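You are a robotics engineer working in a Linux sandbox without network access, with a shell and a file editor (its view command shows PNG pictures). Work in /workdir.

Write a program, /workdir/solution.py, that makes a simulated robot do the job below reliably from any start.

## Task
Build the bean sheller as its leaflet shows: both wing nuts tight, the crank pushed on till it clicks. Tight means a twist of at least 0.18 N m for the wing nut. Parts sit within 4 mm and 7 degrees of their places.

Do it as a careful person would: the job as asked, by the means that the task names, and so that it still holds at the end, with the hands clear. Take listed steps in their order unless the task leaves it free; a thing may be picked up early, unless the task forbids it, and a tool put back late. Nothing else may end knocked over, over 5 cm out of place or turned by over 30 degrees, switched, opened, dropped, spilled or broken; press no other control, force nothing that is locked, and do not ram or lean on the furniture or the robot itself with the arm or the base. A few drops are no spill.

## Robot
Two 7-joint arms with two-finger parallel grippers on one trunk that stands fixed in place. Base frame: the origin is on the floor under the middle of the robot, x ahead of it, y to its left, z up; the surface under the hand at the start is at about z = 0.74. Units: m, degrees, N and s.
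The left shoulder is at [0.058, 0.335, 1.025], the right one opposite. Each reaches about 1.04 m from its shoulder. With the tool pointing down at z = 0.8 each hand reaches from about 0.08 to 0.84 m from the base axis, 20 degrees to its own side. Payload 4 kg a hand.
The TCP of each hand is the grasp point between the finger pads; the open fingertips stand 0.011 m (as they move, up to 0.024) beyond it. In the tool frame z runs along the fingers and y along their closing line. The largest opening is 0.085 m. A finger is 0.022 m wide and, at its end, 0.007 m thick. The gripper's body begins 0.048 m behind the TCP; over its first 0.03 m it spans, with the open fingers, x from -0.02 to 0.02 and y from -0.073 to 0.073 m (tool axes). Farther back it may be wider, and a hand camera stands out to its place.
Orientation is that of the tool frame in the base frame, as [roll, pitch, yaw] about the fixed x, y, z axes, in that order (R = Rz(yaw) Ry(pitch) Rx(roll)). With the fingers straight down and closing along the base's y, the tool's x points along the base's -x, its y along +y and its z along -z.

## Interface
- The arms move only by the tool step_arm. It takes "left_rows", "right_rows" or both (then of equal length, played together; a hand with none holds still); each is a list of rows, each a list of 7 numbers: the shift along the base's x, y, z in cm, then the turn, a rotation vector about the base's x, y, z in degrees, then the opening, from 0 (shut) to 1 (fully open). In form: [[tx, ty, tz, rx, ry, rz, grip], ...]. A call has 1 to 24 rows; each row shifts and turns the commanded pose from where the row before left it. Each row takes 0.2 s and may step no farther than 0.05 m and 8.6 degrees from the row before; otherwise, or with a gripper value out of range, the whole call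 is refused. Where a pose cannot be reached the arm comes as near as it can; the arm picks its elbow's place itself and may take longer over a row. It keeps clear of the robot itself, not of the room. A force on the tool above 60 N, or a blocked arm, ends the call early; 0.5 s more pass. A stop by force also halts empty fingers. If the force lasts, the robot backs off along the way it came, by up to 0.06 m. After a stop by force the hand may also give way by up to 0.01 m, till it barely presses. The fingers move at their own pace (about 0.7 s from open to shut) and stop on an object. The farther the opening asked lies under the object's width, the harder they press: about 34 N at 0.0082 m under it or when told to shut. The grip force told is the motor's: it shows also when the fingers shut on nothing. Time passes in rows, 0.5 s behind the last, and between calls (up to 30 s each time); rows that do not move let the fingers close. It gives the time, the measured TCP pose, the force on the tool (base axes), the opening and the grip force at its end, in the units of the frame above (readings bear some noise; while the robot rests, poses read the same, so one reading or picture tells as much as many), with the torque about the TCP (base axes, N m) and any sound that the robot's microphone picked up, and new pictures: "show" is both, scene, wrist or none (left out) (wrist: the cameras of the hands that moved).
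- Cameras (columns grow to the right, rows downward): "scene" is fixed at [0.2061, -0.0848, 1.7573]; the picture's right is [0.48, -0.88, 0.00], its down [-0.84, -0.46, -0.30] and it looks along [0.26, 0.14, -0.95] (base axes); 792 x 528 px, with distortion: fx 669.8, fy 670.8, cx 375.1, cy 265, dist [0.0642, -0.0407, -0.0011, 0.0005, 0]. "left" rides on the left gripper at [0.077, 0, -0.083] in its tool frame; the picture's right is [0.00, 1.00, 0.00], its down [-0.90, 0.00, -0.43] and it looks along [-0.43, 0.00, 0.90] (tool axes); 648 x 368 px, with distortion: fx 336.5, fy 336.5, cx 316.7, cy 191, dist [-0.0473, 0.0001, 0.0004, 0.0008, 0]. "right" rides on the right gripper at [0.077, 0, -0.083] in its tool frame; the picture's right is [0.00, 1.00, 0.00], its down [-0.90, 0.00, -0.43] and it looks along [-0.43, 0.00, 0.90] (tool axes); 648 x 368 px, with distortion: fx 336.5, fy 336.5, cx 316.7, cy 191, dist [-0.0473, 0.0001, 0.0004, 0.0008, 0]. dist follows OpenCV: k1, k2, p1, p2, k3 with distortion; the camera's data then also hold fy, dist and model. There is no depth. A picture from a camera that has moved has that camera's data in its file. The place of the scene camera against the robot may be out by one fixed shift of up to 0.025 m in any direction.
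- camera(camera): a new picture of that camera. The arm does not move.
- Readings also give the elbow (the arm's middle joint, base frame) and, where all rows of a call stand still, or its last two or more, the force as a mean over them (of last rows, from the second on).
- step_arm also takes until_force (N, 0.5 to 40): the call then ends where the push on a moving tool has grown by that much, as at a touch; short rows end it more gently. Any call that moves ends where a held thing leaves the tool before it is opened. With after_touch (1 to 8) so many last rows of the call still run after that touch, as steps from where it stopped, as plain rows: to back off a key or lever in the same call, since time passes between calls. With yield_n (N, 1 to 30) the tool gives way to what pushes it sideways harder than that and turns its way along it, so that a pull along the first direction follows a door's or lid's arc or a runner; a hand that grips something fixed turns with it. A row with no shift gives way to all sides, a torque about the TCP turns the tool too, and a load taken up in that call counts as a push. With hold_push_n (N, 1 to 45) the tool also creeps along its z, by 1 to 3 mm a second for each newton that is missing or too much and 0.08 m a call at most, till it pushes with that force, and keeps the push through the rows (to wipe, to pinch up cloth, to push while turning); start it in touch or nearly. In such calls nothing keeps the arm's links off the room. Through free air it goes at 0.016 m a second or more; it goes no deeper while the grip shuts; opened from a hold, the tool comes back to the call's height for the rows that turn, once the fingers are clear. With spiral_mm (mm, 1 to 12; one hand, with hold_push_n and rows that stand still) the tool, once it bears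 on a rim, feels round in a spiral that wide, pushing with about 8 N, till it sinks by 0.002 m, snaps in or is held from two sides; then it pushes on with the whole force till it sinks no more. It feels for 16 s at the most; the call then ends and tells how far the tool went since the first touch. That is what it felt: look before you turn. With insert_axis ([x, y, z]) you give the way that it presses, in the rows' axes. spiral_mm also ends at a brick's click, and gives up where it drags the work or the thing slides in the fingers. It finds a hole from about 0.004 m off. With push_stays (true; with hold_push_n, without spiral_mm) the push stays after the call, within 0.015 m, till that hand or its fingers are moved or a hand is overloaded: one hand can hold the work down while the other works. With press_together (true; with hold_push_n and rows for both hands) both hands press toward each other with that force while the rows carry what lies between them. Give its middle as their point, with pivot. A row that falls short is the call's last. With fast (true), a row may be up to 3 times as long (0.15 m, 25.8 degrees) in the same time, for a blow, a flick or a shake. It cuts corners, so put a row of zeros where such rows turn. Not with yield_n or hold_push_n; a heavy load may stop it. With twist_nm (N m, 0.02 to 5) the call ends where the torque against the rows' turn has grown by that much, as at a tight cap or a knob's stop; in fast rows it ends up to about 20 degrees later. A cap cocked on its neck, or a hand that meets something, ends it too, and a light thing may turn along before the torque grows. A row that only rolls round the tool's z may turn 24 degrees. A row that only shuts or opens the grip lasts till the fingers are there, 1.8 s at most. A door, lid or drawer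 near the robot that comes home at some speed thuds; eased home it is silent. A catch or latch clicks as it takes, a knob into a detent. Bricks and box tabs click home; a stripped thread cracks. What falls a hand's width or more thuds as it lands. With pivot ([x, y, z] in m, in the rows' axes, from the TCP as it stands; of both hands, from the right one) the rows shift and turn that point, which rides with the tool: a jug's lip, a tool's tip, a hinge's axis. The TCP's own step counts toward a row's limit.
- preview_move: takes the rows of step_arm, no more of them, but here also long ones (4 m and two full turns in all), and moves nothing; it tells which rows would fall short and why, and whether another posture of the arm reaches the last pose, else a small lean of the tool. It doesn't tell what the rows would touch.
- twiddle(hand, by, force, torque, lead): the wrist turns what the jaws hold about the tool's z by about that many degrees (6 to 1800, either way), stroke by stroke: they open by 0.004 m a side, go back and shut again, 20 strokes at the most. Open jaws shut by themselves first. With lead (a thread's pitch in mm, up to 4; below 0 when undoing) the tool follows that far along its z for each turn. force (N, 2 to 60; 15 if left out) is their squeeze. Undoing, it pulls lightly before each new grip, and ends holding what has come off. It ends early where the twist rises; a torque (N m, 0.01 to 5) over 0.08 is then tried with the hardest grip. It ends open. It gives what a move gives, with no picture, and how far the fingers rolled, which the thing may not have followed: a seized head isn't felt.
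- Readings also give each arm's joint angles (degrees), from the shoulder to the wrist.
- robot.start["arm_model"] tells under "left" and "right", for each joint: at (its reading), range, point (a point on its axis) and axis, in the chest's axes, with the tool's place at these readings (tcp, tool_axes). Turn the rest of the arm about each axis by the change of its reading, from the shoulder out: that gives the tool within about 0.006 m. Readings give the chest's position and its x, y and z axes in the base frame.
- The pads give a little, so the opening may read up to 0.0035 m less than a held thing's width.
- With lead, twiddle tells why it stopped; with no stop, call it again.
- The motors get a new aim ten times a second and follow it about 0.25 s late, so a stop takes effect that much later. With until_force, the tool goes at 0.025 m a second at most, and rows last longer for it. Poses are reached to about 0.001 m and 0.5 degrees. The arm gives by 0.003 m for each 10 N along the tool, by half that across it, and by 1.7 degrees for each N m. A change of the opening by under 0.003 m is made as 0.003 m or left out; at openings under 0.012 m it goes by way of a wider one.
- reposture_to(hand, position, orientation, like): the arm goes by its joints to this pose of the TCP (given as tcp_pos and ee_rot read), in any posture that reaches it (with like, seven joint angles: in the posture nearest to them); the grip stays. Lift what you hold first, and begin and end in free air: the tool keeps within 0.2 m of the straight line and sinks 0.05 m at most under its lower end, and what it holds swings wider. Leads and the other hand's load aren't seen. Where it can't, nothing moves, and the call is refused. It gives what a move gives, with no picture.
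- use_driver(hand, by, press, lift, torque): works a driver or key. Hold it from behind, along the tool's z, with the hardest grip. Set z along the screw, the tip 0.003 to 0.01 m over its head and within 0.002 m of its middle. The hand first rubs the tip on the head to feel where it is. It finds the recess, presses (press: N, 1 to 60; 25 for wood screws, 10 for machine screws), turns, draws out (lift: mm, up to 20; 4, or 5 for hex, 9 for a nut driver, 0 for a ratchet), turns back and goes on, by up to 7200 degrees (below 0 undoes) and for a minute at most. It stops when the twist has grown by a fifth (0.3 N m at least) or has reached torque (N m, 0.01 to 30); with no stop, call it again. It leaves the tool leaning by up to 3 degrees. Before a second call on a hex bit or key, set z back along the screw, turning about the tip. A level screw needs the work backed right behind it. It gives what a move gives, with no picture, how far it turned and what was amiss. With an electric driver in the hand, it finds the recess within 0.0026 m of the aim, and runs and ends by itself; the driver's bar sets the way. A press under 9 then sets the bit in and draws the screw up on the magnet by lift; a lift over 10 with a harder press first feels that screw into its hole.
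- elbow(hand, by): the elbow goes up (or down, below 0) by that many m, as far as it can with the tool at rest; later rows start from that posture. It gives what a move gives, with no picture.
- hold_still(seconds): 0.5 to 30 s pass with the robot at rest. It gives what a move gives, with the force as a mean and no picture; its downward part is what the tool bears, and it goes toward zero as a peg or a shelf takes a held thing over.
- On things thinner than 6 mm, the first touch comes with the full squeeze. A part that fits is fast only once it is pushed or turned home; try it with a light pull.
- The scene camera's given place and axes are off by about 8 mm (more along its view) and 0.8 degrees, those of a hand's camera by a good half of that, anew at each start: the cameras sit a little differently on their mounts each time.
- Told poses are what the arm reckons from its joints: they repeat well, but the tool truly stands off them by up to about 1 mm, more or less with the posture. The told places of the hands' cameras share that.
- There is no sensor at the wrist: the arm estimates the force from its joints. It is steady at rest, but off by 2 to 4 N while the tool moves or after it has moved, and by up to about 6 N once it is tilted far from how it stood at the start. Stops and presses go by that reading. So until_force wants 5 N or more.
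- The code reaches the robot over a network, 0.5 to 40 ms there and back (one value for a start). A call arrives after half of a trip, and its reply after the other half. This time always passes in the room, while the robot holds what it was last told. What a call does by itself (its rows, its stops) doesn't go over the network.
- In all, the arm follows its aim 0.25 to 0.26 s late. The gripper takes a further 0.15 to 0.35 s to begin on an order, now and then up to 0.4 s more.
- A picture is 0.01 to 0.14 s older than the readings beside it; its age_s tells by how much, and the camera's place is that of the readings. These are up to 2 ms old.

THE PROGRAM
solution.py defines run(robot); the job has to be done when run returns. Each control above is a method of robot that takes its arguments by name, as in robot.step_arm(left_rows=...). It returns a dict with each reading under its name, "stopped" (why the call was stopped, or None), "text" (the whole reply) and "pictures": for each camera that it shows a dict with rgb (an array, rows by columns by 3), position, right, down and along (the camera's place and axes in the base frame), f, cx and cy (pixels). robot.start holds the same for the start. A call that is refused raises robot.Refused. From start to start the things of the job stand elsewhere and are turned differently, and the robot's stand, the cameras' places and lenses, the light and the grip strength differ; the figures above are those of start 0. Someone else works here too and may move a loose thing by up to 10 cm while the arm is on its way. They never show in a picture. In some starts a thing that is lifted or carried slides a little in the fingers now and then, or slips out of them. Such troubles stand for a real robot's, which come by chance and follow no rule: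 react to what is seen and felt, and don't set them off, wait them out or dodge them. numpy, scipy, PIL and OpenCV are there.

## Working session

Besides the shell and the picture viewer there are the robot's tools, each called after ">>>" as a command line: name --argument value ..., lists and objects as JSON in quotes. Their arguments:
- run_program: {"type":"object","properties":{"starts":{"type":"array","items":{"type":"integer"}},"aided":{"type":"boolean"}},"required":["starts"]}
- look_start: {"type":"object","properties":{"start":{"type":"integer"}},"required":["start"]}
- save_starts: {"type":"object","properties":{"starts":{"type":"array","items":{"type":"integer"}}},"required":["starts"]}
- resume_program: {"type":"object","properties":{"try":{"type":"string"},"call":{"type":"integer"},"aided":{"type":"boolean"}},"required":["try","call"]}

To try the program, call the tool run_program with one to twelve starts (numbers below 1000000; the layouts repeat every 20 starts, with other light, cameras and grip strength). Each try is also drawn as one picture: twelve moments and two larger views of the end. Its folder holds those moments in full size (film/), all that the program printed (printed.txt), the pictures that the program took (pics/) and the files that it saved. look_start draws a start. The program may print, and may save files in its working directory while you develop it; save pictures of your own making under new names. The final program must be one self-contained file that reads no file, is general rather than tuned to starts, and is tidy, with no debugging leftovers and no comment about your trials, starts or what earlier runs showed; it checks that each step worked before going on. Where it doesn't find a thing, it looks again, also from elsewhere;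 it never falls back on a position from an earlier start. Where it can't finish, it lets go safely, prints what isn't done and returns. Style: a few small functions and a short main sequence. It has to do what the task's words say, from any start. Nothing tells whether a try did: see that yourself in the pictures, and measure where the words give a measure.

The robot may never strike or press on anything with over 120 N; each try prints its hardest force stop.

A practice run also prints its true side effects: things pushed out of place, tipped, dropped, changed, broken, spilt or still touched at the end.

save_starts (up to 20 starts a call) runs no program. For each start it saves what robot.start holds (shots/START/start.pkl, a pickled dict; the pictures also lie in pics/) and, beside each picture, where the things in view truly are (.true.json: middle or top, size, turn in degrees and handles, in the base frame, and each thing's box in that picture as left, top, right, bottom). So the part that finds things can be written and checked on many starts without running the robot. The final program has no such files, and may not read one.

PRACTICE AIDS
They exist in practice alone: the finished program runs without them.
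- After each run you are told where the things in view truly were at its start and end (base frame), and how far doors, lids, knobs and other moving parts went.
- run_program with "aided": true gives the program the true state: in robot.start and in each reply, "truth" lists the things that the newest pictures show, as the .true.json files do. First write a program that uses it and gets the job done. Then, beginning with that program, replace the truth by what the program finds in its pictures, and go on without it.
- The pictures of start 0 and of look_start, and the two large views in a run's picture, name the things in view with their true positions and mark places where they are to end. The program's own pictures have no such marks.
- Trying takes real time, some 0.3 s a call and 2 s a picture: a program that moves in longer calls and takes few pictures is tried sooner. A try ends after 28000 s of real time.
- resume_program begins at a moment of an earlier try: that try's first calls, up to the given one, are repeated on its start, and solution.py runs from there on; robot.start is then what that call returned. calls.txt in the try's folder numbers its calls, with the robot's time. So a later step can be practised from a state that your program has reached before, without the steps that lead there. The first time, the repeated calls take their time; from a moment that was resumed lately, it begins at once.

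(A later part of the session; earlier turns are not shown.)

View /workdir/dev/last205.png

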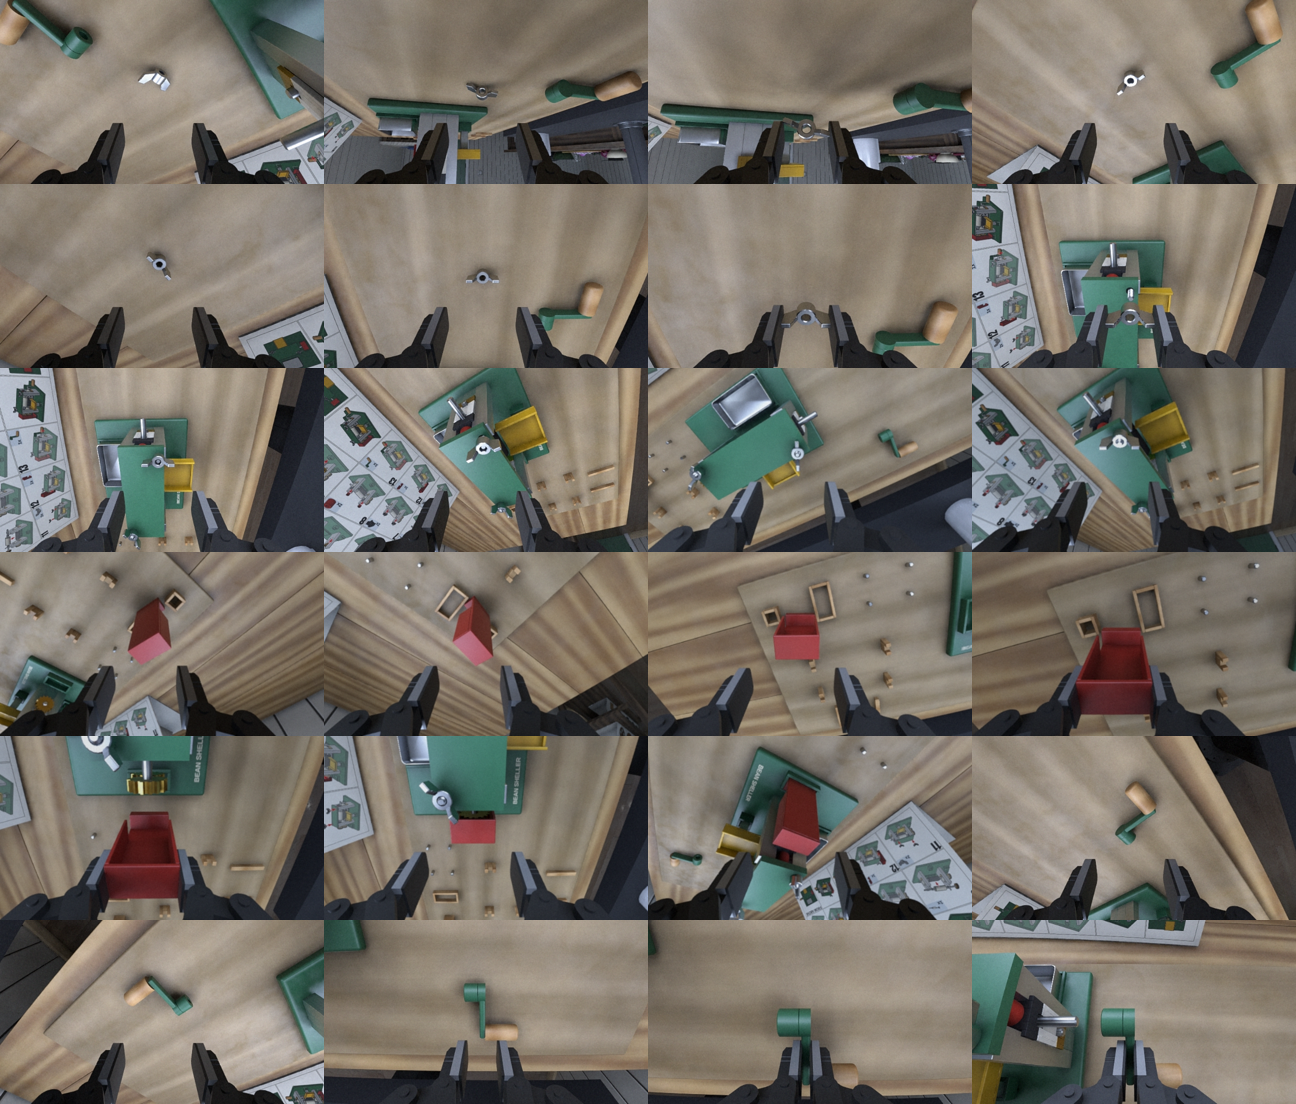

